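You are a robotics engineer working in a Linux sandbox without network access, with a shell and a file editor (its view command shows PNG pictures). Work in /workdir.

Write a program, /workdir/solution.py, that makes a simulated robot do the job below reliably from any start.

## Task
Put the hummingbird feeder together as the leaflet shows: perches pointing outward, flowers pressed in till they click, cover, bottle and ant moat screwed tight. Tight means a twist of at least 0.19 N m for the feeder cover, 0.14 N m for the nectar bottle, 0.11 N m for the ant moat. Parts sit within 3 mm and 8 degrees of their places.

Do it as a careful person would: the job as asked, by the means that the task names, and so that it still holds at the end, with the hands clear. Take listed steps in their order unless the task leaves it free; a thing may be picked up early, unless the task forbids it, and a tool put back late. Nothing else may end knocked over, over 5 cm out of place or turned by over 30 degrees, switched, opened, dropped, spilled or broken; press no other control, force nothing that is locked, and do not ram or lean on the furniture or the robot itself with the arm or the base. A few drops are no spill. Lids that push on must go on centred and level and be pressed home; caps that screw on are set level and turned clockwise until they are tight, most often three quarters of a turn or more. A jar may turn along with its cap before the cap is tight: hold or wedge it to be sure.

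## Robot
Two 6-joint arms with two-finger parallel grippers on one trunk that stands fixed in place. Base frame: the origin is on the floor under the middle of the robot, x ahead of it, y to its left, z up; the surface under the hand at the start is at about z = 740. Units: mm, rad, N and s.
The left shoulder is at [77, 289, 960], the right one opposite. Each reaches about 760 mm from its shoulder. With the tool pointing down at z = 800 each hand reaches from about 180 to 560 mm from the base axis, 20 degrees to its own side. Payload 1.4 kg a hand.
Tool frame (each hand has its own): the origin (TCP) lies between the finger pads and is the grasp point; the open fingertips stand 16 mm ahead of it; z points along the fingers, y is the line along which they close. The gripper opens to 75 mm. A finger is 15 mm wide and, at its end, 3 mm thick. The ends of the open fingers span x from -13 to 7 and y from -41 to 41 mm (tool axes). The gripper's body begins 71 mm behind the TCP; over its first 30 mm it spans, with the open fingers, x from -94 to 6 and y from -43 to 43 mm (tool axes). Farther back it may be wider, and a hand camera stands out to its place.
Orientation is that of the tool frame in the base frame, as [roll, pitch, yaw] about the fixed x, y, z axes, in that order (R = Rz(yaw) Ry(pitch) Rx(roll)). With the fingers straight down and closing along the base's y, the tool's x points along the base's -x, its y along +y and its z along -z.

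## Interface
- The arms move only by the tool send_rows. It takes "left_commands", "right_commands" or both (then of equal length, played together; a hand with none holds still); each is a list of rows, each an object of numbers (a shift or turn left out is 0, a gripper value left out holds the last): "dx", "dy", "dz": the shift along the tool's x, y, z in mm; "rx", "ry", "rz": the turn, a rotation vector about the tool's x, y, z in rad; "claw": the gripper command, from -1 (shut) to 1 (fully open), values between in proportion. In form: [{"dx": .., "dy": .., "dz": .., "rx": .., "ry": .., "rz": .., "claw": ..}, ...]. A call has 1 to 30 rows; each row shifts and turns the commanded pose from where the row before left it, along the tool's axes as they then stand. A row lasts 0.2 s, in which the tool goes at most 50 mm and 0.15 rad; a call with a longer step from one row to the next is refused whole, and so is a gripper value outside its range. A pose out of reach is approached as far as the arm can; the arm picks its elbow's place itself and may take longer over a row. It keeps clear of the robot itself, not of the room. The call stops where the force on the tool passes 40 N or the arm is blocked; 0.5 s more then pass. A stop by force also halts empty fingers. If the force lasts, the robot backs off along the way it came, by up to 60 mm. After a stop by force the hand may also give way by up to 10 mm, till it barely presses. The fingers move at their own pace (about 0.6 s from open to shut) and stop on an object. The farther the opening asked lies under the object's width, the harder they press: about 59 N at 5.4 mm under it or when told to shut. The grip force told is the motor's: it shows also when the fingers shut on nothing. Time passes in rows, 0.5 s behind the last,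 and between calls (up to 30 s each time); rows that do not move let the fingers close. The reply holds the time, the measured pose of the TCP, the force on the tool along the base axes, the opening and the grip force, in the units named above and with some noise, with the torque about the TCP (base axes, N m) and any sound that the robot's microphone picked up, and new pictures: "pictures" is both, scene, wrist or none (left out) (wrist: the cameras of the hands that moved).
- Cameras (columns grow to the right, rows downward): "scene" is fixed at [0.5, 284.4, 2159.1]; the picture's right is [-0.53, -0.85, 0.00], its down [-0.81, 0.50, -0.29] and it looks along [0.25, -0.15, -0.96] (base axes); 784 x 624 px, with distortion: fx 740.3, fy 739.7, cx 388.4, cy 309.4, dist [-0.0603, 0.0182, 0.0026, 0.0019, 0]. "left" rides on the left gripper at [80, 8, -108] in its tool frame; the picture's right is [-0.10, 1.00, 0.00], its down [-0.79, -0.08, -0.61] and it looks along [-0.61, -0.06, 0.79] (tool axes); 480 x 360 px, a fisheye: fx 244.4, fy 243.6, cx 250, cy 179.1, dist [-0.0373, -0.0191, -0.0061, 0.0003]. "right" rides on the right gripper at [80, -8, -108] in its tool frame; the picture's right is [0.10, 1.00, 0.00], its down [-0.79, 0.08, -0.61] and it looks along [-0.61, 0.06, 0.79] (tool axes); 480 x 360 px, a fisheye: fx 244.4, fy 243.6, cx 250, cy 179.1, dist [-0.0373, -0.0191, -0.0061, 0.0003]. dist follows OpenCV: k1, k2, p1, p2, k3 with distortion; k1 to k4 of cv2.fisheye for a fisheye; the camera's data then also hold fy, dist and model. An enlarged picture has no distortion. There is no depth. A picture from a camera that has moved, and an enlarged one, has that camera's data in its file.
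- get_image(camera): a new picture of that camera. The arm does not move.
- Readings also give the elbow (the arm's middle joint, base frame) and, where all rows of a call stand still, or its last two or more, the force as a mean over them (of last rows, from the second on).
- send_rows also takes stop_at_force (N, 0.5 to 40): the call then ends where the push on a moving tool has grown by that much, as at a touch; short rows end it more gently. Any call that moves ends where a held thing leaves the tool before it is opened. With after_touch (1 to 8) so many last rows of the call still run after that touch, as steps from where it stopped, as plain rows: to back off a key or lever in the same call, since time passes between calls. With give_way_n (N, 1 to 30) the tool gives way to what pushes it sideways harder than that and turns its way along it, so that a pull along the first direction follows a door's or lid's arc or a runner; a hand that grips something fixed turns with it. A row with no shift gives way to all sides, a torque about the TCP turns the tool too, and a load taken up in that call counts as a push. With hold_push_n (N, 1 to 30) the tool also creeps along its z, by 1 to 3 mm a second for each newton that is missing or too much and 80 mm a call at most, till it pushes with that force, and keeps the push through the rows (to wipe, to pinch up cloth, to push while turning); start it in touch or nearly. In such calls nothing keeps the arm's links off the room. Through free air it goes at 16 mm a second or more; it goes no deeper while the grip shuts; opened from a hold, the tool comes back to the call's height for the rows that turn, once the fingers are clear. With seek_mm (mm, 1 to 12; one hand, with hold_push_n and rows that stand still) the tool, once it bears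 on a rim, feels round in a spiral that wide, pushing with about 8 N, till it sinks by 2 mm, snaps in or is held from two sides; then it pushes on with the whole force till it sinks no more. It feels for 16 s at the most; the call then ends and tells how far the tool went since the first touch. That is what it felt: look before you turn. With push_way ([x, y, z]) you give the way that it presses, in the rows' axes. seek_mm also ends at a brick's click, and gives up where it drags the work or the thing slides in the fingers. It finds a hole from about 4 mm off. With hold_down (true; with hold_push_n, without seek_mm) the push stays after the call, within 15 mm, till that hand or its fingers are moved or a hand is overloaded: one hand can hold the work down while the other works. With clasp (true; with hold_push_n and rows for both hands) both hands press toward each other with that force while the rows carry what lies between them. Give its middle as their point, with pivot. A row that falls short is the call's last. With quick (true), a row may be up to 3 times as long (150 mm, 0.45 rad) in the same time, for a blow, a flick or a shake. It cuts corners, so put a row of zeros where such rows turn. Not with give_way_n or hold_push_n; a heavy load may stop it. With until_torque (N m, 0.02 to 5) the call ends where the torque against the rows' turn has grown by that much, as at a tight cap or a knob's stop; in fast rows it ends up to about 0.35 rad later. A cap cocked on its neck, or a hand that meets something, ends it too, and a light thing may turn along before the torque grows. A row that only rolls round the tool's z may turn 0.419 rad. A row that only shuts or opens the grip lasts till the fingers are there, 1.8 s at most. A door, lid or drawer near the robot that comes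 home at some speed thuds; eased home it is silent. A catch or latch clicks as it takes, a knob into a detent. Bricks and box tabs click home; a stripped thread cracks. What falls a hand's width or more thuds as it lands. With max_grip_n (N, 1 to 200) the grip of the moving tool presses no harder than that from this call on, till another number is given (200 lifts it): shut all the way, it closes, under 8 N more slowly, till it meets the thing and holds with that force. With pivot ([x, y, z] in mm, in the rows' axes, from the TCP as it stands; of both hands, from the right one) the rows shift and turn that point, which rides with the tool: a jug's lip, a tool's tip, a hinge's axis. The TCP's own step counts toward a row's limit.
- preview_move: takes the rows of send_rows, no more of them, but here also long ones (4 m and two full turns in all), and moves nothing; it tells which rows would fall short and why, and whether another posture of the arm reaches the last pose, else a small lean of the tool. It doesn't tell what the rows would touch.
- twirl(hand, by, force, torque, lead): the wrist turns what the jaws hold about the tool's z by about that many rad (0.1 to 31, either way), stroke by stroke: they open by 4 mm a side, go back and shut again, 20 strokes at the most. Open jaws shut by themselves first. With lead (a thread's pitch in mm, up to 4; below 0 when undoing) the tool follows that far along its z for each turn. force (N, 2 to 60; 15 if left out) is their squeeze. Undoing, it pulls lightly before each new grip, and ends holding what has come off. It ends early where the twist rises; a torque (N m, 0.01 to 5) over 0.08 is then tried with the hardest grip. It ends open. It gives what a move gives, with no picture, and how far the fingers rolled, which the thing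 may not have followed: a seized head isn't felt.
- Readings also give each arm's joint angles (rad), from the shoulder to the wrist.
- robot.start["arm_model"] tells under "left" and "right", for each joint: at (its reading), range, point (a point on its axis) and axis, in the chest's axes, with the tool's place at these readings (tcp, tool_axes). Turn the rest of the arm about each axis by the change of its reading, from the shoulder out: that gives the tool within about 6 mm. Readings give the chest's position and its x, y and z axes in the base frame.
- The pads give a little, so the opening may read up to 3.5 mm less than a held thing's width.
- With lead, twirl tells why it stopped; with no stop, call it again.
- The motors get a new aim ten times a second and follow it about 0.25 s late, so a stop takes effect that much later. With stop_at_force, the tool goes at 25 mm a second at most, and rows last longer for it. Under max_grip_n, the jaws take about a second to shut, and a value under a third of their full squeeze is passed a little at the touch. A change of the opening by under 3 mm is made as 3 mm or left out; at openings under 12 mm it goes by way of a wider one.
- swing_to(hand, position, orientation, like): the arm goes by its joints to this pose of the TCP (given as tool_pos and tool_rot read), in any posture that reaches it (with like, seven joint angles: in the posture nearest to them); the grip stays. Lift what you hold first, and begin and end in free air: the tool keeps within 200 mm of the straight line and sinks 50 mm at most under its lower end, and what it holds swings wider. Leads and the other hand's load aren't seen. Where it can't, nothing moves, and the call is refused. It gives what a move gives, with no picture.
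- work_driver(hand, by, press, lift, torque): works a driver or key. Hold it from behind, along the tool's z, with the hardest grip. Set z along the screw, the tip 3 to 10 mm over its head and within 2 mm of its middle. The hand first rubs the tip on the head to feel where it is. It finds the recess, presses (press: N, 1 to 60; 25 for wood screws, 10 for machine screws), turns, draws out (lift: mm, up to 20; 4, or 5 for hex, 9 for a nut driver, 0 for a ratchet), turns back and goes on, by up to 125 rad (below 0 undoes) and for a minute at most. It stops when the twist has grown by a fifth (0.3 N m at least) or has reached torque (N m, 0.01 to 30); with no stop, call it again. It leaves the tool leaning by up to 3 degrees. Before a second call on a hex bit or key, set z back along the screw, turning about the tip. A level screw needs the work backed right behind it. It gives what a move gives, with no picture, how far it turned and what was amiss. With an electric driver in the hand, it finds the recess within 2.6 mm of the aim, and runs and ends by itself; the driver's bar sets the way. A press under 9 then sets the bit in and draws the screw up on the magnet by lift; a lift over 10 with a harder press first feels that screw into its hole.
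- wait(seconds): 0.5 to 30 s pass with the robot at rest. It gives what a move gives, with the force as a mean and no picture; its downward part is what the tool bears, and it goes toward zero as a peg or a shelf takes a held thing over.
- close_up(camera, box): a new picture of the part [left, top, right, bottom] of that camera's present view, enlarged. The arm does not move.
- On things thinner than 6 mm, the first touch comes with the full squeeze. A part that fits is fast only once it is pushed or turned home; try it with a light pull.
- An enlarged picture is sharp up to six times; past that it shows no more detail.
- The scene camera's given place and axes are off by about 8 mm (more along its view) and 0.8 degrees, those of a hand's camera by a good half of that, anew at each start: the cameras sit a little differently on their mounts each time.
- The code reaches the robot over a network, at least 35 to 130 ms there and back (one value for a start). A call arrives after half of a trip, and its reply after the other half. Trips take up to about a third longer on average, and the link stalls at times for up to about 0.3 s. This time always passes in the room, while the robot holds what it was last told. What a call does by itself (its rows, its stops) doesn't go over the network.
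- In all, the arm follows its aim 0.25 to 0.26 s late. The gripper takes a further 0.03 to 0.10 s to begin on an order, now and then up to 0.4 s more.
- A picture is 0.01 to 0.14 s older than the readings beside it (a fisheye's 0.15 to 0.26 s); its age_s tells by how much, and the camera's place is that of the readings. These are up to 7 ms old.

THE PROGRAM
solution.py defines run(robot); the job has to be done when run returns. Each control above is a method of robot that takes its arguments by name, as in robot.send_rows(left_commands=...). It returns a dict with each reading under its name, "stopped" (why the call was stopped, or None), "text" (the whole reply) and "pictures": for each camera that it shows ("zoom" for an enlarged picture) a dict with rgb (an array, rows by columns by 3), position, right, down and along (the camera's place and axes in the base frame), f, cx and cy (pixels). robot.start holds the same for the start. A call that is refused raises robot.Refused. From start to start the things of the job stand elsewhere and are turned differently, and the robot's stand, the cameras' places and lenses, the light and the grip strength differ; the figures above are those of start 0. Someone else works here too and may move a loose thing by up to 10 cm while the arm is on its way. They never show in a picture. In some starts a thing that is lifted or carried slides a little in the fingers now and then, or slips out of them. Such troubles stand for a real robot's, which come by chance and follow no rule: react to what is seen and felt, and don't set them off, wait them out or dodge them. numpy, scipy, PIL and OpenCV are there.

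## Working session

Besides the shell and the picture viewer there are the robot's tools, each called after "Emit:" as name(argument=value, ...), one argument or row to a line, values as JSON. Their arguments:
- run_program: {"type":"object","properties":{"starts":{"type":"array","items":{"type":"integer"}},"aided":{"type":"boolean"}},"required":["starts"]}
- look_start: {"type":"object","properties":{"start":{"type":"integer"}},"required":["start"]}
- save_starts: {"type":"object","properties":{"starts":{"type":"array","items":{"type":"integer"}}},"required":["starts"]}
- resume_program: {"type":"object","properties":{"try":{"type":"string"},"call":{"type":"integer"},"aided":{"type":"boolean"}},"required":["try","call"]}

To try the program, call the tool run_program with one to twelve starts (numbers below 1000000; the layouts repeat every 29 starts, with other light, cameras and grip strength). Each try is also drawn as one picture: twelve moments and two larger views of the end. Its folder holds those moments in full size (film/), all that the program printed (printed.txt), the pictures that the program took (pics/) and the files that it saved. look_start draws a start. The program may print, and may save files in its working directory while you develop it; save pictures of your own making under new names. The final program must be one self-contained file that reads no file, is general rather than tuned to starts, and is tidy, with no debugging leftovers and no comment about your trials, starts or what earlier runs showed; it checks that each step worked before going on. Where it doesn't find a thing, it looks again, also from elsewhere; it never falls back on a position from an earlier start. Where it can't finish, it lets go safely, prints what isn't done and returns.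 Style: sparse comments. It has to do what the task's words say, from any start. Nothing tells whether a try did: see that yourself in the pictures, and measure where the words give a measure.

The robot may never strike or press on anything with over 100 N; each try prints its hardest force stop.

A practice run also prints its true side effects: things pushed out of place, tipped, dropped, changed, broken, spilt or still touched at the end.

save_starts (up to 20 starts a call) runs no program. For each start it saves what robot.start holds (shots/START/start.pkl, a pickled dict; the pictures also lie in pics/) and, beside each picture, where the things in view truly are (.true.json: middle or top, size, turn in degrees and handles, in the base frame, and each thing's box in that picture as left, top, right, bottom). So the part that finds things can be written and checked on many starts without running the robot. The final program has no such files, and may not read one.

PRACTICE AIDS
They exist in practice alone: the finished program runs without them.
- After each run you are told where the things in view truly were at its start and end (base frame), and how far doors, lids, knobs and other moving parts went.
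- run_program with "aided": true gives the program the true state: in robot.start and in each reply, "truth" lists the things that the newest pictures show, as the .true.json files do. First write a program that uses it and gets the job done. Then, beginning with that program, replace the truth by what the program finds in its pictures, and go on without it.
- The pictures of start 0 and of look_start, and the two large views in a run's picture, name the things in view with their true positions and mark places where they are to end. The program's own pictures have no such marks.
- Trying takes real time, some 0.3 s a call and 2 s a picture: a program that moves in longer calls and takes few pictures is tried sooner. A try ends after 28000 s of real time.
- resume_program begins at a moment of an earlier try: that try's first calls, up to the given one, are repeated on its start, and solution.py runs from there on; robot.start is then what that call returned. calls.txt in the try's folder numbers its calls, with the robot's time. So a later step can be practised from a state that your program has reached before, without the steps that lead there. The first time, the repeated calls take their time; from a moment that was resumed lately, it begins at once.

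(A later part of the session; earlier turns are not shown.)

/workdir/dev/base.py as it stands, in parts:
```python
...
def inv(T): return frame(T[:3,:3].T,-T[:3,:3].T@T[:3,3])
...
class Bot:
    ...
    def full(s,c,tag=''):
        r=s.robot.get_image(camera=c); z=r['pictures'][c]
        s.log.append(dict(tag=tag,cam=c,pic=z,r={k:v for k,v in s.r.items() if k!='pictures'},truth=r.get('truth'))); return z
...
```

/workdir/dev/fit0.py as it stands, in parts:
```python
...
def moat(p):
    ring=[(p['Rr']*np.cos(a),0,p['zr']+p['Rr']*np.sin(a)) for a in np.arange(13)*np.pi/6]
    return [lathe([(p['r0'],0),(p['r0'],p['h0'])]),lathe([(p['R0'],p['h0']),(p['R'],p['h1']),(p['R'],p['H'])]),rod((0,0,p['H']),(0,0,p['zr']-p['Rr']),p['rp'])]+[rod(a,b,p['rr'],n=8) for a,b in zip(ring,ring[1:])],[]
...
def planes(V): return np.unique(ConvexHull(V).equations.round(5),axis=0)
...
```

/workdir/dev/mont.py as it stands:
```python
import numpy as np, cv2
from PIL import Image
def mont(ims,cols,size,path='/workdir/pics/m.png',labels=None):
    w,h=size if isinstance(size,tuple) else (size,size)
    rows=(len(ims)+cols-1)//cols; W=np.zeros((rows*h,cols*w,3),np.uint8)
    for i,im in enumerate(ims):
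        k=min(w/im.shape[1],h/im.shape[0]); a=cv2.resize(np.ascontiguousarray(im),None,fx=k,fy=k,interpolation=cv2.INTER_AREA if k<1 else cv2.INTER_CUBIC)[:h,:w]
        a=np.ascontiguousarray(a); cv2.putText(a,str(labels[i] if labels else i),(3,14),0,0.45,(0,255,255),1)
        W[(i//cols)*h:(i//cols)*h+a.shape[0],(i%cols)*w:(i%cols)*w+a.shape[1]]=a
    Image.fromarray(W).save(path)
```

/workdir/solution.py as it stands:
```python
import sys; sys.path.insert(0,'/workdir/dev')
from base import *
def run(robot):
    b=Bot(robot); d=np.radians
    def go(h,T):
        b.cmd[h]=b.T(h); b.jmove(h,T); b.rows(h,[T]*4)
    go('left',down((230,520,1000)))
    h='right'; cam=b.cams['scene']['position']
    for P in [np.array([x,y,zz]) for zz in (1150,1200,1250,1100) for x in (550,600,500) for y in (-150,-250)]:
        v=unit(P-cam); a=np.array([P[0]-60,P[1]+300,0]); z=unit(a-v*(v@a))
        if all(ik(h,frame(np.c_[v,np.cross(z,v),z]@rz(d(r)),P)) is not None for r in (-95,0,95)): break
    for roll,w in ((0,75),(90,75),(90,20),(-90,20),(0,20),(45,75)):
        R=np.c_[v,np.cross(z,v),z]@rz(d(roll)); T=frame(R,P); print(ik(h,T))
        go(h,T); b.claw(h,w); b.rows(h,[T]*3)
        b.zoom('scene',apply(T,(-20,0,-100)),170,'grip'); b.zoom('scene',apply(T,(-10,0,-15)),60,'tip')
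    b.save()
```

```bash
cd /workdir/dev; mkdir -p src; cat > src/a_geometry.py <<'E'
"""Assembles the hummingbird feeder: cover, perches, flowers, bottle, ant moat.

Lengths are in mm and angles in degrees; poses are 4 x 4 matrices.
"""
import itertools

import cv2
import numpy as np
from scipy.ndimage import map_coordinates
from scipy.spatial import ConvexHull, cKDTree
from scipy.spatial.transform import Rotation

TABLE = 740.0
SIDE = {'left': 1.0, 'right': -1.0}
X, Y, Z = range(3)
FIFTHS = np.arange(5) * 72.0


class Setback(Exception):
    """A step went wrong, but may be tried again."""


class Unfinished(Exception):
    """The job cannot go on."""


# ---------------------------------------------------------------- geometry

def norm(v):
    return np.linalg.norm(v, axis=-1)


def unit(v):
    return v / np.maximum(norm(v), 1e-9)[..., None]


def frame(rotation=np.eye(3), place=(0, 0, 0)):
    pose = np.eye(4)
    pose[:3, :3], pose[:3, 3] = rotation, place
    return pose


def shift(x=0.0, y=0.0, z=0.0):
    return frame(place=(x, y, z))


def turn(axis, angle):
    angle = np.radians(angle)
    pose = np.tile(np.eye(4), np.shape(angle) + (1, 1))
    a, b = (axis + 1) % 3, (axis + 2) % 3
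    pose[..., a, a] = pose[..., b, b] = np.cos(angle)
    pose[..., b, a] = np.sin(angle)
    pose[..., a, b] = -np.sin(angle)
    return pose


def inverse(pose):
    return np.linalg.inv(pose)


def moved(pose, points):
    return np.asarray(points, float) @ pose[:3, :3].T + pose[:3, 3]


def twist(step):
    return frame(cv2.Rodrigues(np.radians(np.array(step[3:], float)))[0], step[:3])


def untwist(pose):
    return np.r_[pose[:3, 3], np.degrees(Rotation.from_matrix(pose[:3, :3]).as_rotvec())]


def gap(a, b):
    """Distance and angle between two poses."""
    step = untwist(inverse(a) @ b)
    return norm(step[:3]), norm(step[3:])


def adjoint(pose):
    rotation = pose[:3, :3]
    lever = np.radians(np.cross(pose[:3, 3], rotation.T).T)
    return np.block([[rotation, lever], [np.zeros((3, 3)), rotation]])


def tilt(pose):
    return np.degrees(np.arccos(np.clip(pose[..., 2, 2], -1, 1)))


def levelled(pose):
    """The pose with its z axis set upright by the least turn."""
    axis = unit(np.cross(pose[:3, 2], (0, 0, 1.0)))
    return frame(twist(np.r_[0, 0, 0, axis * tilt(pose)])[:3, :3] @ pose[:3, :3], pose[:3, 3])


def pointing_down(place, yaw=0.0, lean=0.0, roll=0.0):
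    """Tool pose with the fingers down, leaning by lean towards the heading yaw."""
    return shift(*place) @ turn(Z, yaw) @ turn(Y, 180 - lean) @ turn(Z, roll)


# -------------------------------------------------------------- kinematics

JOINTS = ((Z, (0, 0, 0)), (Y, (20, 0, 0)), (Y, (0, 0, 264)),
          (Y, (-60, 0, 245)), (X, (0, 0, 74)), (Z, (0, 0, 35.3)))
FLANGE = shift(44, 0, 131)
LOWEST = np.array([-148.0, -88, 17, -88, -88, -118])
HIGHEST = np.array([148.0, 118, 175, 88, 88, 118])
MASSES = ((1, 1.2, (0, 0, 132)), (2, 1.0, (-50, 0, 125)), (3, 0.45, (0, 0, 60)),
          (4, 0.4, (0, 0, 20)), (5, 0.75, (5, 0, 40)))


def links(angles):
    """Frames of the six joints and the tool, in the shoulder's frame."""
    pose, frames = np.eye(4), []
    for (axis, offset), angle in zip(JOINTS, np.moveaxis(angles, -1, 0)):
        pose = pose @ shift(*offset) @ turn(axis, angle)
        frames.append(pose)
    return frames + [pose @ FLANGE]


def joint_angles(pose):
    """Angles that reach tool poses in the shoulder's frame, and the stretch to spare."""
    wrist = pose[..., :3, 3] - 44 * pose[..., :3, 0] - 166.3 * pose[..., :3, 2]
    swing = np.degrees(np.arctan2(wrist[..., 1], wrist[..., 0]))
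    hand = turn(Z, -swing) @ pose
    pitch = np.arctan2(hand[..., 0, 2], hand[..., 2, 2]) % (2 * np.pi)
    out = norm(wrist[..., :2]) - 20 - 74 * np.sin(pitch)
    up = wrist[..., 2] - 74 * np.cos(pitch)
    upper, fore = 264.0, np.hypot(60, 245)
    bend = np.arccos(np.clip((out ** 2 + up ** 2 - upper ** 2 - fore ** 2) / (2 * upper * fore), -1, 1))
    lift = np.arctan2(out, up) - np.arctan2(fore * np.sin(bend), upper + fore * np.cos(bend))
    elbow = bend + np.arctan2(60, 245)
    rest = np.degrees([lift, elbow, pitch - lift - elbow, -np.arcsin(np.clip(hand[..., 1, 2], -1, 1)),
                       np.arctan2(hand[..., 1, 0], hand[..., 1, 1])])
    return np.stack([swing, *rest], -1), upper + fore - np.hypot(out, up)


def weight_torques(angles):
    frames, torques = links(angles), np.zeros(6)
    for link, mass, middle in MASSES:
        place = moved(frames[link], middle)
        for j in range(link + 1):
            axis, lever = frames[j][:3, JOINTS[j][0]], place - frames[j][:3, 3]
            torques[j] += (axis[1] * lever[0] - axis[0] * lever[1]) * mass * 0.00981
    return torques
E
cat > src/b_shapes.py <<'E'
# ------------------------------------------------------------------ shapes

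def lathe(profile, sides=32, centre=(0, 0)):
    angle = np.arange(sides) * 2 * np.pi / sides
    ring = np.c_[np.cos(angle), np.sin(angle)] * 2 / (1 + np.cos(np.pi / sides))
    return np.vstack([np.c_[centre + radius * ring, np.full(sides, z)] for radius, z in profile])


def box(xs, ys, zs):
    return np.array(list(itertools.product(xs, ys, zs)), float)


def rod(start, end, radius, sides=12):
    along = np.subtract(end, start)
    axes = np.linalg.svd(along[None])[2][::-1].T
    axes[:, 2] = unit(along)
    return moved(frame(axes, start), lathe([(radius, 0), (radius, norm(along))], sides))


def fivefold(points):
    return [moved(turn(Z, angle), points) for angle in FIFTHS]


class Convex:
    def __init__(self, corners, colour=None):
        self.corners, self.colour = corners, colour
        self.low, self.high = corners.min(0), corners.max(0)
        self.centre, self.radius = (self.low + self.high) / 2, norm(self.high - self.low) / 2
        hull = ConvexHull(corners)
        self.faces, self.planes = corners[hull.simplices], np.unique(hull.equations.round(4), axis=0)

    def entry(self, eye, rays):
        """How many of their lengths the rays run before they enter."""
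        slope = rays @ self.planes[:, :3].T
        run = -(self.planes[:, :3] @ eye + self.planes[:, 3]) / np.where(slope == 0, 1e-12, slope)
        near, far = np.where(slope < 0, run, -np.inf).max(1), np.where(slope < 0, np.inf, run).min(1)
        return np.where((near < far) & (far > 0), near, np.inf)

    def distance(self, points, limit):
        near = points[((points > self.low - limit) & (points < self.high + limit)).all(1)]
        return (near @ self.planes[:, :3].T + self.planes[:, 3]).max(1).min(initial=limit)

    def surface(self, spacing):
        points = [self.corners]
        for face in self.faces:
            count = int(norm(face - np.roll(face, 1, 0)).max() / spacing * 1.5) + 1
            a, b = np.nonzero(np.tri(count + 1))
            points.append(np.c_[count - a, a - b, b] @ face / count)
        points = np.vstack(points)
        return points[np.unique((points / spacing).round(), axis=0, return_index=True)[1]]


class Shape:
    """Convex pieces, with the dark holes and red rings drawn on them."""

    def __init__(self, name, colour, pieces, holes=(), rings=(), pale=(), spacing=3.0):
        self.name, self.colour, self.holes, self.rings = name, colour, list(holes), rings
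        self.pieces = [Convex(p, colour) for p in pieces] + [Convex(p, 'pale') for p in pale]
        self.corners = np.vstack([piece.corners for piece in self.pieces])
        self.centre = (self.corners.min(0) + self.corners.max(0)) / 2
        self.radius = norm(self.corners - self.centre).max()
        if spacing:
            self.surface = np.vstack([piece.surface(spacing) for piece in self.pieces])

    def resting(self, pose, place, floor=TABLE):
        """The shape, turned as pose, with its middle over place and its foot on the floor."""
        corners = self.corners @ pose[:3, :3].T
        middle = pose[:2, :3] @ self.centre
        return frame(pose[:3, :3], (*(place[:2] - middle), floor - corners[:, 2].min()))


LUG_RADIUS, LUG_TOP = 75.2, 15.4
PORT_RADIUS, COVER_FACE = 43.95, 12.15
MOAT_RING = [(7.9 * np.cos(a), 0, 56.3 + 7.9 * np.sin(a)) for a in np.arange(13) * np.pi / 6]

BASIN = Shape('basin', 'red',
              [lathe([(59.6, 0), (59.6, 27.3)], 48)] + fivefold(box((55, 88), (-9.73, 9.73), (0, LUG_TOP))),
              fivefold(box((LUG_RADIUS - 4.1, LUG_RADIUS + 4.1), (-5.08, 5.08), [LUG_TOP])), spacing=4)
COVER = Shape('cover', 'red',
              [lathe([(64.7, 0), (64.7, 10.2), (62.8, COVER_FACE)], 48), lathe([(17, COVER_FACE), (17, 29.6)])],
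              fivefold(lathe([(4.07, COVER_FACE)], 16, (PORT_RADIUS, 0))) + [lathe([(13.45, 29.6)], 24)], spacing=4)
PERCH = Shape('perch', 'green',
              [box((-6.7, 12), (-7.85, 7.85), (0, 13.8)), box((-3.56, 3.56), (-4.67, 4.67), (-11.94, 0)),
               rod((12, 0, 8.03), (37, 0, 8.03), 2.72), rod((37.04, -18, 8.03), (37.04, 18, 8.03), 2.72)], spacing=2)
FLOWER = Shape('flower', 'yellow',
               [lathe([(6.7, 0), (6.7, 11.4), (5.7, 12.4)], 20), lathe([(3, -8.6), (3.6, -8), (3.6, 0)], 16)]
               + fivefold(lathe([(6.23, 0), (6.23, 2.5)], 20, (7.6, 0))), [lathe([(1.5, 12.4)], 12)], spacing=2)
BOTTLE = Shape('bottle', 'red', [lathe([(3, 164), (3, 174)], 12)], rings=[(28, 70), (28, 98), (28, 126)],
               pale=[lathe([(12.7, 0), (12.7, 24)]),
                     lathe([(12.7, 24), (21, 30), (26, 39), (28, 50), (28, 148), (25, 157), (18, 162), (10, 164)])],
               spacing=5)
MOAT = Shape('moat', 'red',
             [lathe([(14.06, 0), (14.06, 11.2)]), lathe([(20.1, 11.2), (22.2, 13.9), (22.2, 35.3)]),
              rod((0, 0, 35.3), (0, 0, 48.4), 2.2)] + [rod(a, b, 1.8, 6) for a, b in zip(MOAT_RING, MOAT_RING[1:])])
BOARD = Shape('board', 'wood', [box((-135, 135), (-65, 65), (0, 20))], spacing=5)
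BLOCK = Shape('block', 'wood', [box((-50, 50), (-45, 45), (0, 30))], [lathe([(13.5, 30)], 24)], spacing=5)

# Sections through a finger: z, front x, back x, outer y, inner y.
FINGER = ((16, 6, -5.7, 2.5, 0), (15, 7, -6.7, 2.7, 0), (-10, 6.5, -26.6, 7.5, 0.5), (-28, 7.4, -44.6, 14.2, 2.1),
          (-42, 7.2, -68, 20.5, 2), (-50, 8, -92, 24, 0), (-64, 8, -92, 24, 0))
MOUNT = {'left': frame(cv2.Rodrigues(np.array([-0.4955, -0.5472, 1.6019]))[0], (79.8, 8, -108.1)),
         'right': frame(cv2.Rodrigues(np.array([-0.5334, -0.4834, 1.4164]))[0], (79.8, -8, -108.8))}


def fingers(opening, spans=((0, 3), (2, 4), (3, 5), (4, 7)), fullness=0.5):
    return [np.array([(x, side * (opening / 2 + y), z) for z, front, back, outer, inner in FINGER[first:last]
                      for x, y in ((front, inner), (back, inner), (front, outer),
                                   (front - 3 + fullness * (back - front), outer))])
            for side in (1, -1) for first, last in spans]


def gripper(opening, shapes={}):
    opening = round(opening)
    if opening not in shapes:
        body = [box((-98, 14), (-47, 47), (-100, -58)), lathe([(40, -175), (40, -100)], 10, (-44, 0)),
                box((68, 101), (-23, 23), (-133, -100)), box((0, 75), (-14, 14), (-140, -108))]
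        shapes[opening] = Shape('gripper', 'black', fingers(opening) + body, spacing=0)
    return shapes[opening]
E
cat > src/c_vision.py <<'E'
# ------------------------------------------------------------------ vision

def white_balance(rgb):
    pixels = rgb.reshape(-1, 3)[::7].astype(np.float32)
    top = pixels.max(1)
    grey = pixels[(top > 60) & (top < 250) & (pixels.min(1) > 0.72 * top)]
    return 1 / np.median(grey / grey.mean(1, keepdims=True), 0) if len(grey) > 200 else np.ones(3, np.float32)


def given_pose(data):
    return frame(np.array([data['right'], data['down'], data['along']]).T, data['position'])


class Lens:
    def __init__(self, data):
        self.focal = np.array([data['f'], data.get('fy', data['f'])], float)
        self.middle = np.array([data['cx'], data['cy']], float)
        self.size = np.array(data['rgb'].shape[1::-1])
        self.bend, self.fisheye = data.get('dist'), data.get('model') == 'fisheye'

    def pixels(self, points):
        flat = points[..., :2] / np.maximum(points[..., 2:], 1e-3)
        if self.fisheye:
            angle = np.arctan(norm(flat))[..., None]
            flat = unit(flat) * angle * np.polyval([*self.bend[::-1], 1], angle ** 2)
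        elif self.bend is not None:
            square = (flat ** 2).sum(-1, keepdims=True)
            flat = flat * (1 + self.bend[0] * square + self.bend[1] * square ** 2)
        return flat * self.focal + self.middle

    def ray(self, pixel):
        flat = wanted = (np.asarray(pixel) - self.middle) / self.focal
        for _ in range(30):
            seen = (self.pixels(np.r_[flat, 1]) - self.middle) / self.focal
            flat = flat + (wanted - seen) * (1 + self.fisheye * min(flat @ flat, 1.5))
        return unit(np.r_[flat, 1])

    def shows(self, pixels, border=3):
        return ((pixels >= border) & (pixels < self.size - border)).all(-1)


class Picture(Lens):
    def __init__(self, data, camera, balance):
        super().__init__(data)
        self.camera, self.maps = camera, {}
        self.rgb = cv2.GaussianBlur(data['rgb'].astype(np.float32) * balance, (0, 0), 0.8)

    def colour(self, name):
        """How strong a colour is in each pixel, and which pixels have it."""
        if name not in self.maps:
            r, g, b = cv2.split(self.rgb)
            value = np.maximum(np.maximum(r, g), b) + 12
            if name == 'red':
                strength = r - np.maximum(g, b)
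                has = (strength > 0.2 * value) & (g - b < 0.3 * strength)
            elif name == 'green':
                strength = g - np.maximum(r, b)
                has = strength > 0.13 * value
            elif name == 'yellow':
                strength = np.maximum(g - 1.5 * b, 0)
                has = (g - b > 0.38 * value) & (r > 0.9 * g) & (g > 0.55 * r)
            elif name == 'wood':
                strength = r - b
                has = (strength > 0.16 * value) & (g > 0.7 * r) & (g < 0.99 * r) & (value > 70)
                has &= ~self.colour('yellow')[1]
            elif name == 'ring':
                strength = cv2.morphologyEx((r - g) / value, cv2.MORPH_TOPHAT, np.ones((9, 9), np.uint8))
                has = strength > 0.07
            elif name == 'black':
                strength = -self.rgb.mean(2)
                has = (value < 95) & (value - 12 - self.rgb.min(2) < 25)
            else:
                strength, has = value, value > 80
            self.maps[name] = strength, has.astype(np.float32)
        return self.maps[name]

    def paint(self, pieces, pose, canvas=None, scale=1.0, corner=(0, 0)):
        canvas = np.zeros(self.size[::-1], np.uint8) if canvas is None else canvas
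        for piece in pieces:
            points = moved(pose, piece.corners)
            points = points[points[:, 2] > 5]
            if len(points) > 2:
                pixels = (self.pixels(points) * scale - corner) * 8
                cv2.fillConvexPoly(canvas, cv2.convexHull(pixels.astype(np.int32)), 1, shift=3)
        return canvas

    def edges(self, kind, pixels, normals, reach):
        """Offsets along the normals to the nearest edges of a kind, and which were found."""
        step = max(0.5, reach / 20)
        count, pad = int(reach / step) + 1, int(round(max(2.5, 2 * step) / step))
        offsets = np.arange(-count - pad, count + pad + 1) * step
        lines = (pixels[:, None] + offsets[:, None] * normals[:, None]).astype(np.float32)
        strength, has = (cv2.remap(image, lines, None, cv2.INTER_LINEAR, borderMode=cv2.BORDER_REPLICATE)
                         for image in self.colour(kind))
        near = max(1, int(1 / step))

        def at(values, offset):
            return values[:, pad + offset:pad + offset + 2 * count + 1]

        inner, outer = at(strength, -pad), at(strength, pad)
        fall = at(strength, -near) - at(strength, near)
        if kind == 'ring':
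            response = at(strength, 0) / 0.1 * at(has, 0)
        elif kind == 'hole':
            response = -fall / (0.25 * outer) * (inner < 0.82 * outer)
        elif kind == 'pale':
            response = abs(fall) / 12
        elif kind == 'black':
            response = fall / 25 * (outer < 1.35 * inner) * at(has, -pad)
        else:
            response = fall / (0.2 * abs(inner) + 4) * (outer < 0.55 * inner) * at(has, -pad)
        offsets = offsets[pad:-pad]
        peak = np.clip((response * np.exp(-(offsets / reach) ** 2)).argmax(1), 1, 2 * count - 1)
        rows = np.arange(len(peak))
        before, top, after = ((response if kind in ('ring', 'pale') else abs(fall))[rows, peak + i] for i in (-1, 0, 1))
        between = np.clip((before - after) / np.minimum(2 * (before - 2 * top + after), -1e-6), -1, 1)
        return offsets[peak] + between * step, response[rows, peak] > 0.45


def rim(corners, pose, picture, spacing):
    """Points along the outline of a convex body, and its outward normals in the picture."""
    pixels = picture.pixels(moved(pose, corners))
    first = cv2.convexHull(pixels.astype(np.float32), returnPoints=False)[:, 0]
    last = np.roll(first, -1)
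    sides = pixels[last] - pixels[first]
    ends = np.cumsum(norm(sides))
    count = int(np.clip(ends[-1] / spacing, 10, 400))
    along = (np.arange(count) + 0.5) * ends[-1] / count
    side = np.minimum(np.searchsorted(ends, along), len(ends) - 1)
    short = ((ends[side] - along) / (norm(sides)[side] + 1e-9))[:, None]
    return corners[first[side]] * short + corners[last[side]] * (1 - short), unit(sides[side, ::-1] * (1, -1))


def outline(shape, pose, picture, others):
    """The shape's visible edges, by kind, as points on it and normals in the picture."""
    eye = inverse(pose)[:3, 3]
    spacing = max(3.0, shape.radius * picture.focal[0] / pose[2, 3] / 28)
    found = [(piece.colour, piece, *rim(piece.corners, pose, picture, spacing)) for piece in shape.pieces]
    found += [('hole', None, *rim(hole, pose, picture, spacing * 0.6)) for hole in shape.holes if eye[2] > hole[0, 2]]
    for radius, height in shape.rings:
        circle = lathe([(radius + 0.3, height)], 90)
        along = np.diff(picture.pixels(moved(pose, np.vstack([circle, circle[:1]]))), axis=0)
        facing = (unit(circle[:, :2]) * unit(eye - circle)[:, :2]).sum(1) > 0.15
        found.append(('ring', None, circle[facing], unit(along[facing, ::-1] * (1, -1))))
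    kinds = np.concatenate([[kind] * len(points) for kind, _, points, _ in found])
    owners = np.concatenate([[id(piece)] * len(points) for _, piece, points, _ in found])
    points, normals = (np.vstack([row[i] for row in found]) for i in (2, 3))
    seen, border = moved(pose, points), owners != id(None)
    beside = np.c_[normals * seen[:, 2:] / picture.focal[0], np.zeros(len(seen))]
    keep = picture.shows(picture.pixels(seen), 4) & (seen[:, 2] > 20)
    for piece in shape.pieces:
        rows = np.flatnonzero(keep & (owners != id(piece)))
        for offset in (1, 4):
            run = piece.entry(eye, (seen[rows] + offset * border[rows, None] * beside[rows]) @ pose[:3, :3])
            same = border[rows] & (kinds[rows] == piece.colour)
            keep[rows[run < np.where(same, np.inf, 0.97)]] = False
    for other, place in others:
        for piece in other.pieces:
            centre = moved(place, piece.centre)
            rows = np.flatnonzero(keep & (norm(np.cross(unit(seen), centre)) < piece.radius + 5))
            for offset in (-4, 4) if len(rows) else ():
                run = piece.entry(inverse(place)[:3, 3], (seen[rows] + offset * beside[rows]) @ place[:3, :3])
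                keep[rows[run < np.where(kinds[rows] == piece.colour, np.inf, 0.98)]] = False
    return kinds[keep], points[keep], normals[keep], keep.sum() / max(1, len(keep))


class Match:
    """A shape's pose in a camera's frame, drawn on to the edges of a picture."""

    def __init__(self, shape, picture, pose, spread, others=(), reach=20.0):
        self.pose, self.score, self.count = pose, 0.0, 0
        start, prior = pose, np.zeros((7, 7))
        prior[:6, :6], prior[6, 6] = np.linalg.inv(spread), 6.0
        swell = 0.0
        for reach in [*(reach * 0.65 ** np.arange(int(np.log(max(reach / 3, 1)) / 0.43) + 1)), 3.0, 3.0]:
            if moved(self.pose, shape.centre)[2] < 30:
                return
            kinds, points, normals, _ = outline(shape, self.pose, picture, others)
            if len(points) < 12:
                return
            goals = picture.pixels(moved(self.pose, points))
            found = np.zeros(len(points), bool)
            for kind in set(kinds):
                rows = kinds == kind
                offsets, found[rows] = picture.edges(kind, goals[rows], normals[rows], reach)
                goals[rows] += offsets[:, None] * normals[rows]
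            trust = found * np.where(kinds == 'pale', 0.3, 1.0) / (reach / 3) ** 2
            swells = np.select([kinds == 'hole', kinds == 'ring'], [-1.0, 0.0], 1.0)
            for _ in range(3):
                seen = moved(self.pose, points)
                misses = ((picture.pixels(seen) - goals) * normals).sum(1) + swell * swells
                slope = np.c_[normals, -(normals * seen[:, :2]).sum(1) / seen[:, 2]] * picture.focal[0] / seen[:, 2:]
                slope = slope @ self.pose[:3, :3]
                slope = np.c_[slope, np.radians(np.cross(points, slope)), swells]
                weights = trust / (1 + (misses / (reach / 4)) ** 2)
                info, pull = slope.T @ (slope * weights[:, None]), slope.T @ (weights * misses)
                step = -np.linalg.solve(info + prior, pull + prior @ np.r_[untwist(inverse(start) @ self.pose), swell])
                self.pose, swell = self.pose @ twist(step[:6]), swell + step[6]
        # The quadratic cost that the picture alone sets about the pose, with the swell taken out.
        pull = pull + info @ step + prior[6] * swell
        link = info[:6, 6] / (info[6, 6] + prior[6, 6])
        self.info, self.pull = info[:6, :6] - np.outer(link, info[6, :6]), pull[:6] - link * pull[6]
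        hits = found * np.clip(1.6 - abs(misses) / 1.3, 0, 1)
        self.score, self.count = np.average(hits, weights=np.where(kinds == 'pale', 0.4, 1.0)), hits.sum()


def search(shape, picture, poses, spreads, others, tries=6):
    """Matches for the poses whose silhouettes, shifted freely, cover the picture best."""
    middle = moved(poses[0], shape.centre)
    size = shape.radius * picture.focal[0] / middle[2]
    scale = min(1.0, (60 if shape.rings else 26) / size)
    hidden = np.zeros(picture.size[::-1], np.uint8)
    for other, place in others:
        if other.colour in (shape.colour, 'black'):
            picture.paint(other.pieces, place, hidden)
    worth = 2 * picture.colour(shape.colour)[1] - 1
    if shape.rings:
        worth = cv2.GaussianBlur(np.minimum(picture.colour('ring')[0], 0.2) - 0.01, (0, 0), 1 / scale)
    worth = cv2.resize(worth * (1 - hidden), None, fx=scale, fy=scale, interpolation=cv2.INTER_AREA)
    half = int(size * scale * 1.35) + 2
    worth, ranked = np.pad(worth.astype(np.float32), half), []
    for pose, spread in zip(poses, spreads):
        centre = moved(pose, shape.centre)
        corner = picture.pixels(centre) * scale - half
        stamp = np.zeros((2 * half + 1,) * 2, np.float32)
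        picture.paint([p for p in shape.pieces if p.colour != 'pale'], pose, stamp, scale, corner)
        for radius, height in shape.rings:
            circle = lathe([(radius, height)], 120)
            circle = circle[(circle[:, :2] * (inverse(pose)[:3, 3] - circle)[:, :2]).sum(1) > 0]
            pixels = np.clip(picture.pixels(moved(pose, circle)) * scale - corner, 0, 2 * half).round().astype(int)
            stamp[pixels[:, 1], pixels[:, 0]] = 1
        _, cover, _, where = cv2.minMaxLoc(cv2.matchTemplate(worth, stamp, cv2.TM_CCORR))
        ray = np.r_[((np.array(where) + 0.5) / scale - 0.5 - picture.middle) / picture.focal, 1]
        ranked.append((-cover, len(ranked), shift(*(unit(ray) * norm(centre) - centre)) @ pose, spread))
    chosen = []
    for _, _, pose, spread in sorted(ranked):
        if len(chosen) < tries and all(gap(pose, other)[1] > 11 for other, _ in chosen):
            chosen.append((pose, spread))
    matches = [Match(shape, picture, pose, spread, others, max(8.0, size / 7)) for pose, spread in chosen]
    return sorted(matches, key=lambda match: -match.score)
E
cat > build.py <<'E'
import glob,sys
src='\n\n'.join(open(f).read() for f in sorted(glob.glob('/workdir/dev/src/*.py')))
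open('/workdir/dev/lib.py','w').write(src)
if 'final' in sys.argv: open('/workdir/solution.py','w').write(src)
E
python build.py; cat > dv.py <<'E'
from lib import *
import pickle
from mont import mont
np.set_printoptions(precision=2,suppress=True,linewidth=170)
def draw(shape,pic,pose,others=(),im=None,col=(0,255,255)):
    im=np.clip(pic.rgb,0,255).astype(np.uint8).copy() if im is None else im
    k,P,N,_=outline(shape,pose,pic,others)
    for u in pic.pixels(moved(pose,P)): cv2.circle(im,(int(u[0]*16),int(u[1]*16)),14,col,-1,cv2.LINE_AA,4)
    return im
E
cat > t3.py <<'E'
from dv import *
import time
L=pickle.load(open('../runs/006_start1/log.pkl','rb'))
def T(tilts,step,spins=(0,),top=360): return [turn(Z,y)@turn(Y,t)@turn(Z,s) for t in tilts for y in (np.arange(0,top,step) if t%180 else [0]) for s in spins]
cands={COVER:[turn(Z,a) for a in range(0,72,12)],BASIN:[turn(Z,a) for a in range(0,72,8)],PERCH:[turn(Z,y)@turn(Y,t) for y in range(0,360,10) for t in (27,0)],
 FLOWER:T((0,22,45,68,90,124,150,180),20,(0,24,48)),MOAT:T((90,),10,(0,45,90,135)),BOTTLE:T((90,0),6)}
ims=[];lab=[]
for sh,idx,p in ((COVER,[13,17,23],(390,-247)),(BASIN,[45,47],(540,-44)),(FLOWER,[25,29,33],(408,-86)),(PERCH,[35,39,43],(328,-68)),(MOAT,[5,7],(546,-496)),(BOTTLE,[53],(694,-200))):
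    for i in idx:
        d=L[i]['pic']; pic=Picture(d,None,np.ones(3,np.float32)); C=given_pose(d); h=L[i]['cam']; t0=time.time()
        ray=C[:3,:3]@pic.ray(pic.size/2); p=C[:3,3]+ray*(755-C[2,3])/ray[2]
        poses=[inverse(C)@sh.resting(R,p) for R in cands[sh]]
        oth=[(gripper(L[i]['r'][h+'_gripper_width']),inverse(MOUNT[h]))]
        M=search(sh,pic,poses,[np.diag(np.square([20,20,20,10,10,10]))]*len(poses),oth)
        W=C@M[0].pose; print(sh.name,i,'%.2fs'%(time.time()-t0),[round(m.score,2) for m in M],int(M[0].count),W[:3,3],tilt(W).round(1))
        ims.append(draw(sh,pic,M[0].pose,oth)); lab.append(i)
mont(ims,5,280,labels=lab)
E
OMP_NUM_THREADS=1 python t3.py
```

```text
cover 13 0.04s [0.0, 0.0, 0.0, 0.0, 0.0, 0.0] 0 [ 395.66 -247.05  754.62] 0.0
cover 17 0.03s [0.0, 0.0, 0.0, 0.0, 0.0, 0.0] 0 [ 380.85 -246.06  775.41] 0.0
cover 23 0.03s [0.0, 0.0, 0.0, 0.0, 0.0, 0.0] 0 [ 393.08 -244.29  758.31] 0.0
basin 45 0.03s [0.0, 0.0, 0.0, 0.0] 0 [532.99 -24.24 793.31] 0.0
basin 47 0.03s [0.0, 0.0, 0.0, 0.0] 0 [ 555.02 -162.63  860.7 ] 0.0
flower 25 0.25s [0.0, 0.0, 0.0, 0.0, 0.0, 0.0] 0 [408.73 -79.12 747.88] 0.0
flower 29 0.24s [0.0, 0.0, 0.0, 0.0, 0.0, 0.0] 0 [408.92 -80.35 757.81] 68.0
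flower 33 0.24s [0.0, 0.0, 0.0, 0.0, 0.0, 0.0] 0 [414.14 -84.47 757.92] 90.0
perch 35 0.06s [0.0, 0.0, 0.0, 0.0, 0.0, 0.0] 0 [340.64 -68.3  753.48] 27.0
perch 39 0.06s [0.0, 0.0, 0.0, 0.0, 0.0, 0.0] 0 [341.16 -70.76 762.16] 27.0
perch 43 0.06s [0.0, 0.0, 0.0, 0.0, 0.0, 0.0] 0 [348.06 -72.22 760.86] 27.0
moat 5 0.15s [0.0, 0.0, 0.0, 0.0, 0.0, 0.0] 0 [ 539.48 -504.21  789.72] 90.0
moat 7 0.14s [0.0, 0.0, 0.0, 0.0, 0.0, 0.0] 0 [ 551.03 -524.13  795.6 ] 90.0
bottle 53 0.16s [0.0, 0.0, 0.0, 0.0, 0.0, 0.0] 0 [ 598.8  -227.97  793.29] 90.0
```

```bash
cd /workdir/dev; python - <<'E'
import re
p='src/c_vision.py'; s=open(p).read()
s=s.replace("""            points = points[points[:, 2] > 5]
            if len(points) > 2:
""","""            if points[:, 2].min() > 5:
""")
open(p,'w').write(s)
p='src/b_shapes.py'; s=open(p).read()
s=s.replace("(near < far) & (far > 0)","(0 < near) & (near < far)")
open(p,'w').write(s)
E
python build.py; OMP_NUM_THREADS=1 python t3.py
```

```text
cover 13 0.24s [np.float64(0.99), np.float64(0.99), np.float64(0.99), np.float64(0.99), np.float64(0.72), np.float64(0.72)] 311 [ 394.18 -247.01  740.53] 2.3
cover 17 0.22s [np.float64(0.96), np.float64(0.73), np.float64(0.22), np.float64(0.2), np.float64(0.2), np.float64(0.19)] 239 [ 396.72 -245.39  749.43] 2.2
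cover 23 0.23s [np.float64(0.99), np.float64(0.99), np.float64(0.99), np.float64(0.99), np.float64(0.99), np.float64(0.73)] 303 [ 390.26 -244.16  738.44] 1.8
basin 45 0.16s [np.float64(0.92), np.float64(0.14), np.float64(0.13), np.float64(0.07)] 225 [550.29 -33.07 745.17] 3.0
basin 47 0.12s [np.float64(0.07), np.float64(0.0), np.float64(0.0), np.float64(0.0)] 2 [ 551.69 -154.86  858.94] 6.1
flower 25 0.41s [np.float64(0.95), np.float64(0.94), np.float64(0.94), np.float64(0.67), np.float64(0.66), np.float64(0.54)] 156 [408.72 -78.43 752.22] 177.6
flower 29 0.42s [np.float64(0.97), np.float64(0.97), np.float64(0.79), np.float64(0.55), np.float64(0.53), np.float64(0.32)] 188 [411.   -78.01 750.91] 1.8
flower 33 0.42s [np.float64(0.96), np.float64(0.96), np.float64(0.96), np.float64(0.96), np.float64(0.56), np.float64(0.52)] 178 [408.29 -78.79 750.25] 2.0
perch 35 0.20s [np.float64(0.95), np.float64(0.95), np.float64(0.95), np.float64(0.94), np.float64(0.94), np.float64(0.38)] 178 [341.09 -70.96 746.91] 27.4
perch 39 0.19s [np.float64(0.98), np.float64(0.98), np.float64(0.97), np.float64(0.4), np.float64(0.26), np.float64(0.22)] 171 [344.39 -62.14 748.05] 27.7
perch 43 0.18s [np.float64(0.96), np.float64(0.96), np.float64(0.82), np.float64(0.58), np.float64(0.42), np.float64(0.25)] 112 [334.67 -65.03 750.13] 28.0
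moat 5 0.40s [np.float64(0.65), np.float64(0.62), np.float64(0.62), np.float64(0.61), np.float64(0.59), np.float64(0.43)] 81 [ 573.33 -515.72  770.52] 73.3
moat 7 0.42s [np.float64(0.99), np.float64(0.99), np.float64(0.66), np.float64(0.58), np.float64(0.55), np.float64(0.23)] 154 [ 568.48 -534.29  766.42] 91.4
bottle 53 0.34s [np.float64(0.73), np.float64(0.37), np.float64(0.3), np.float64(0.27), np.float64(0.18), np.float64(0.18)] 157 [ 656.4  -226.4   777.75] 88.4
```

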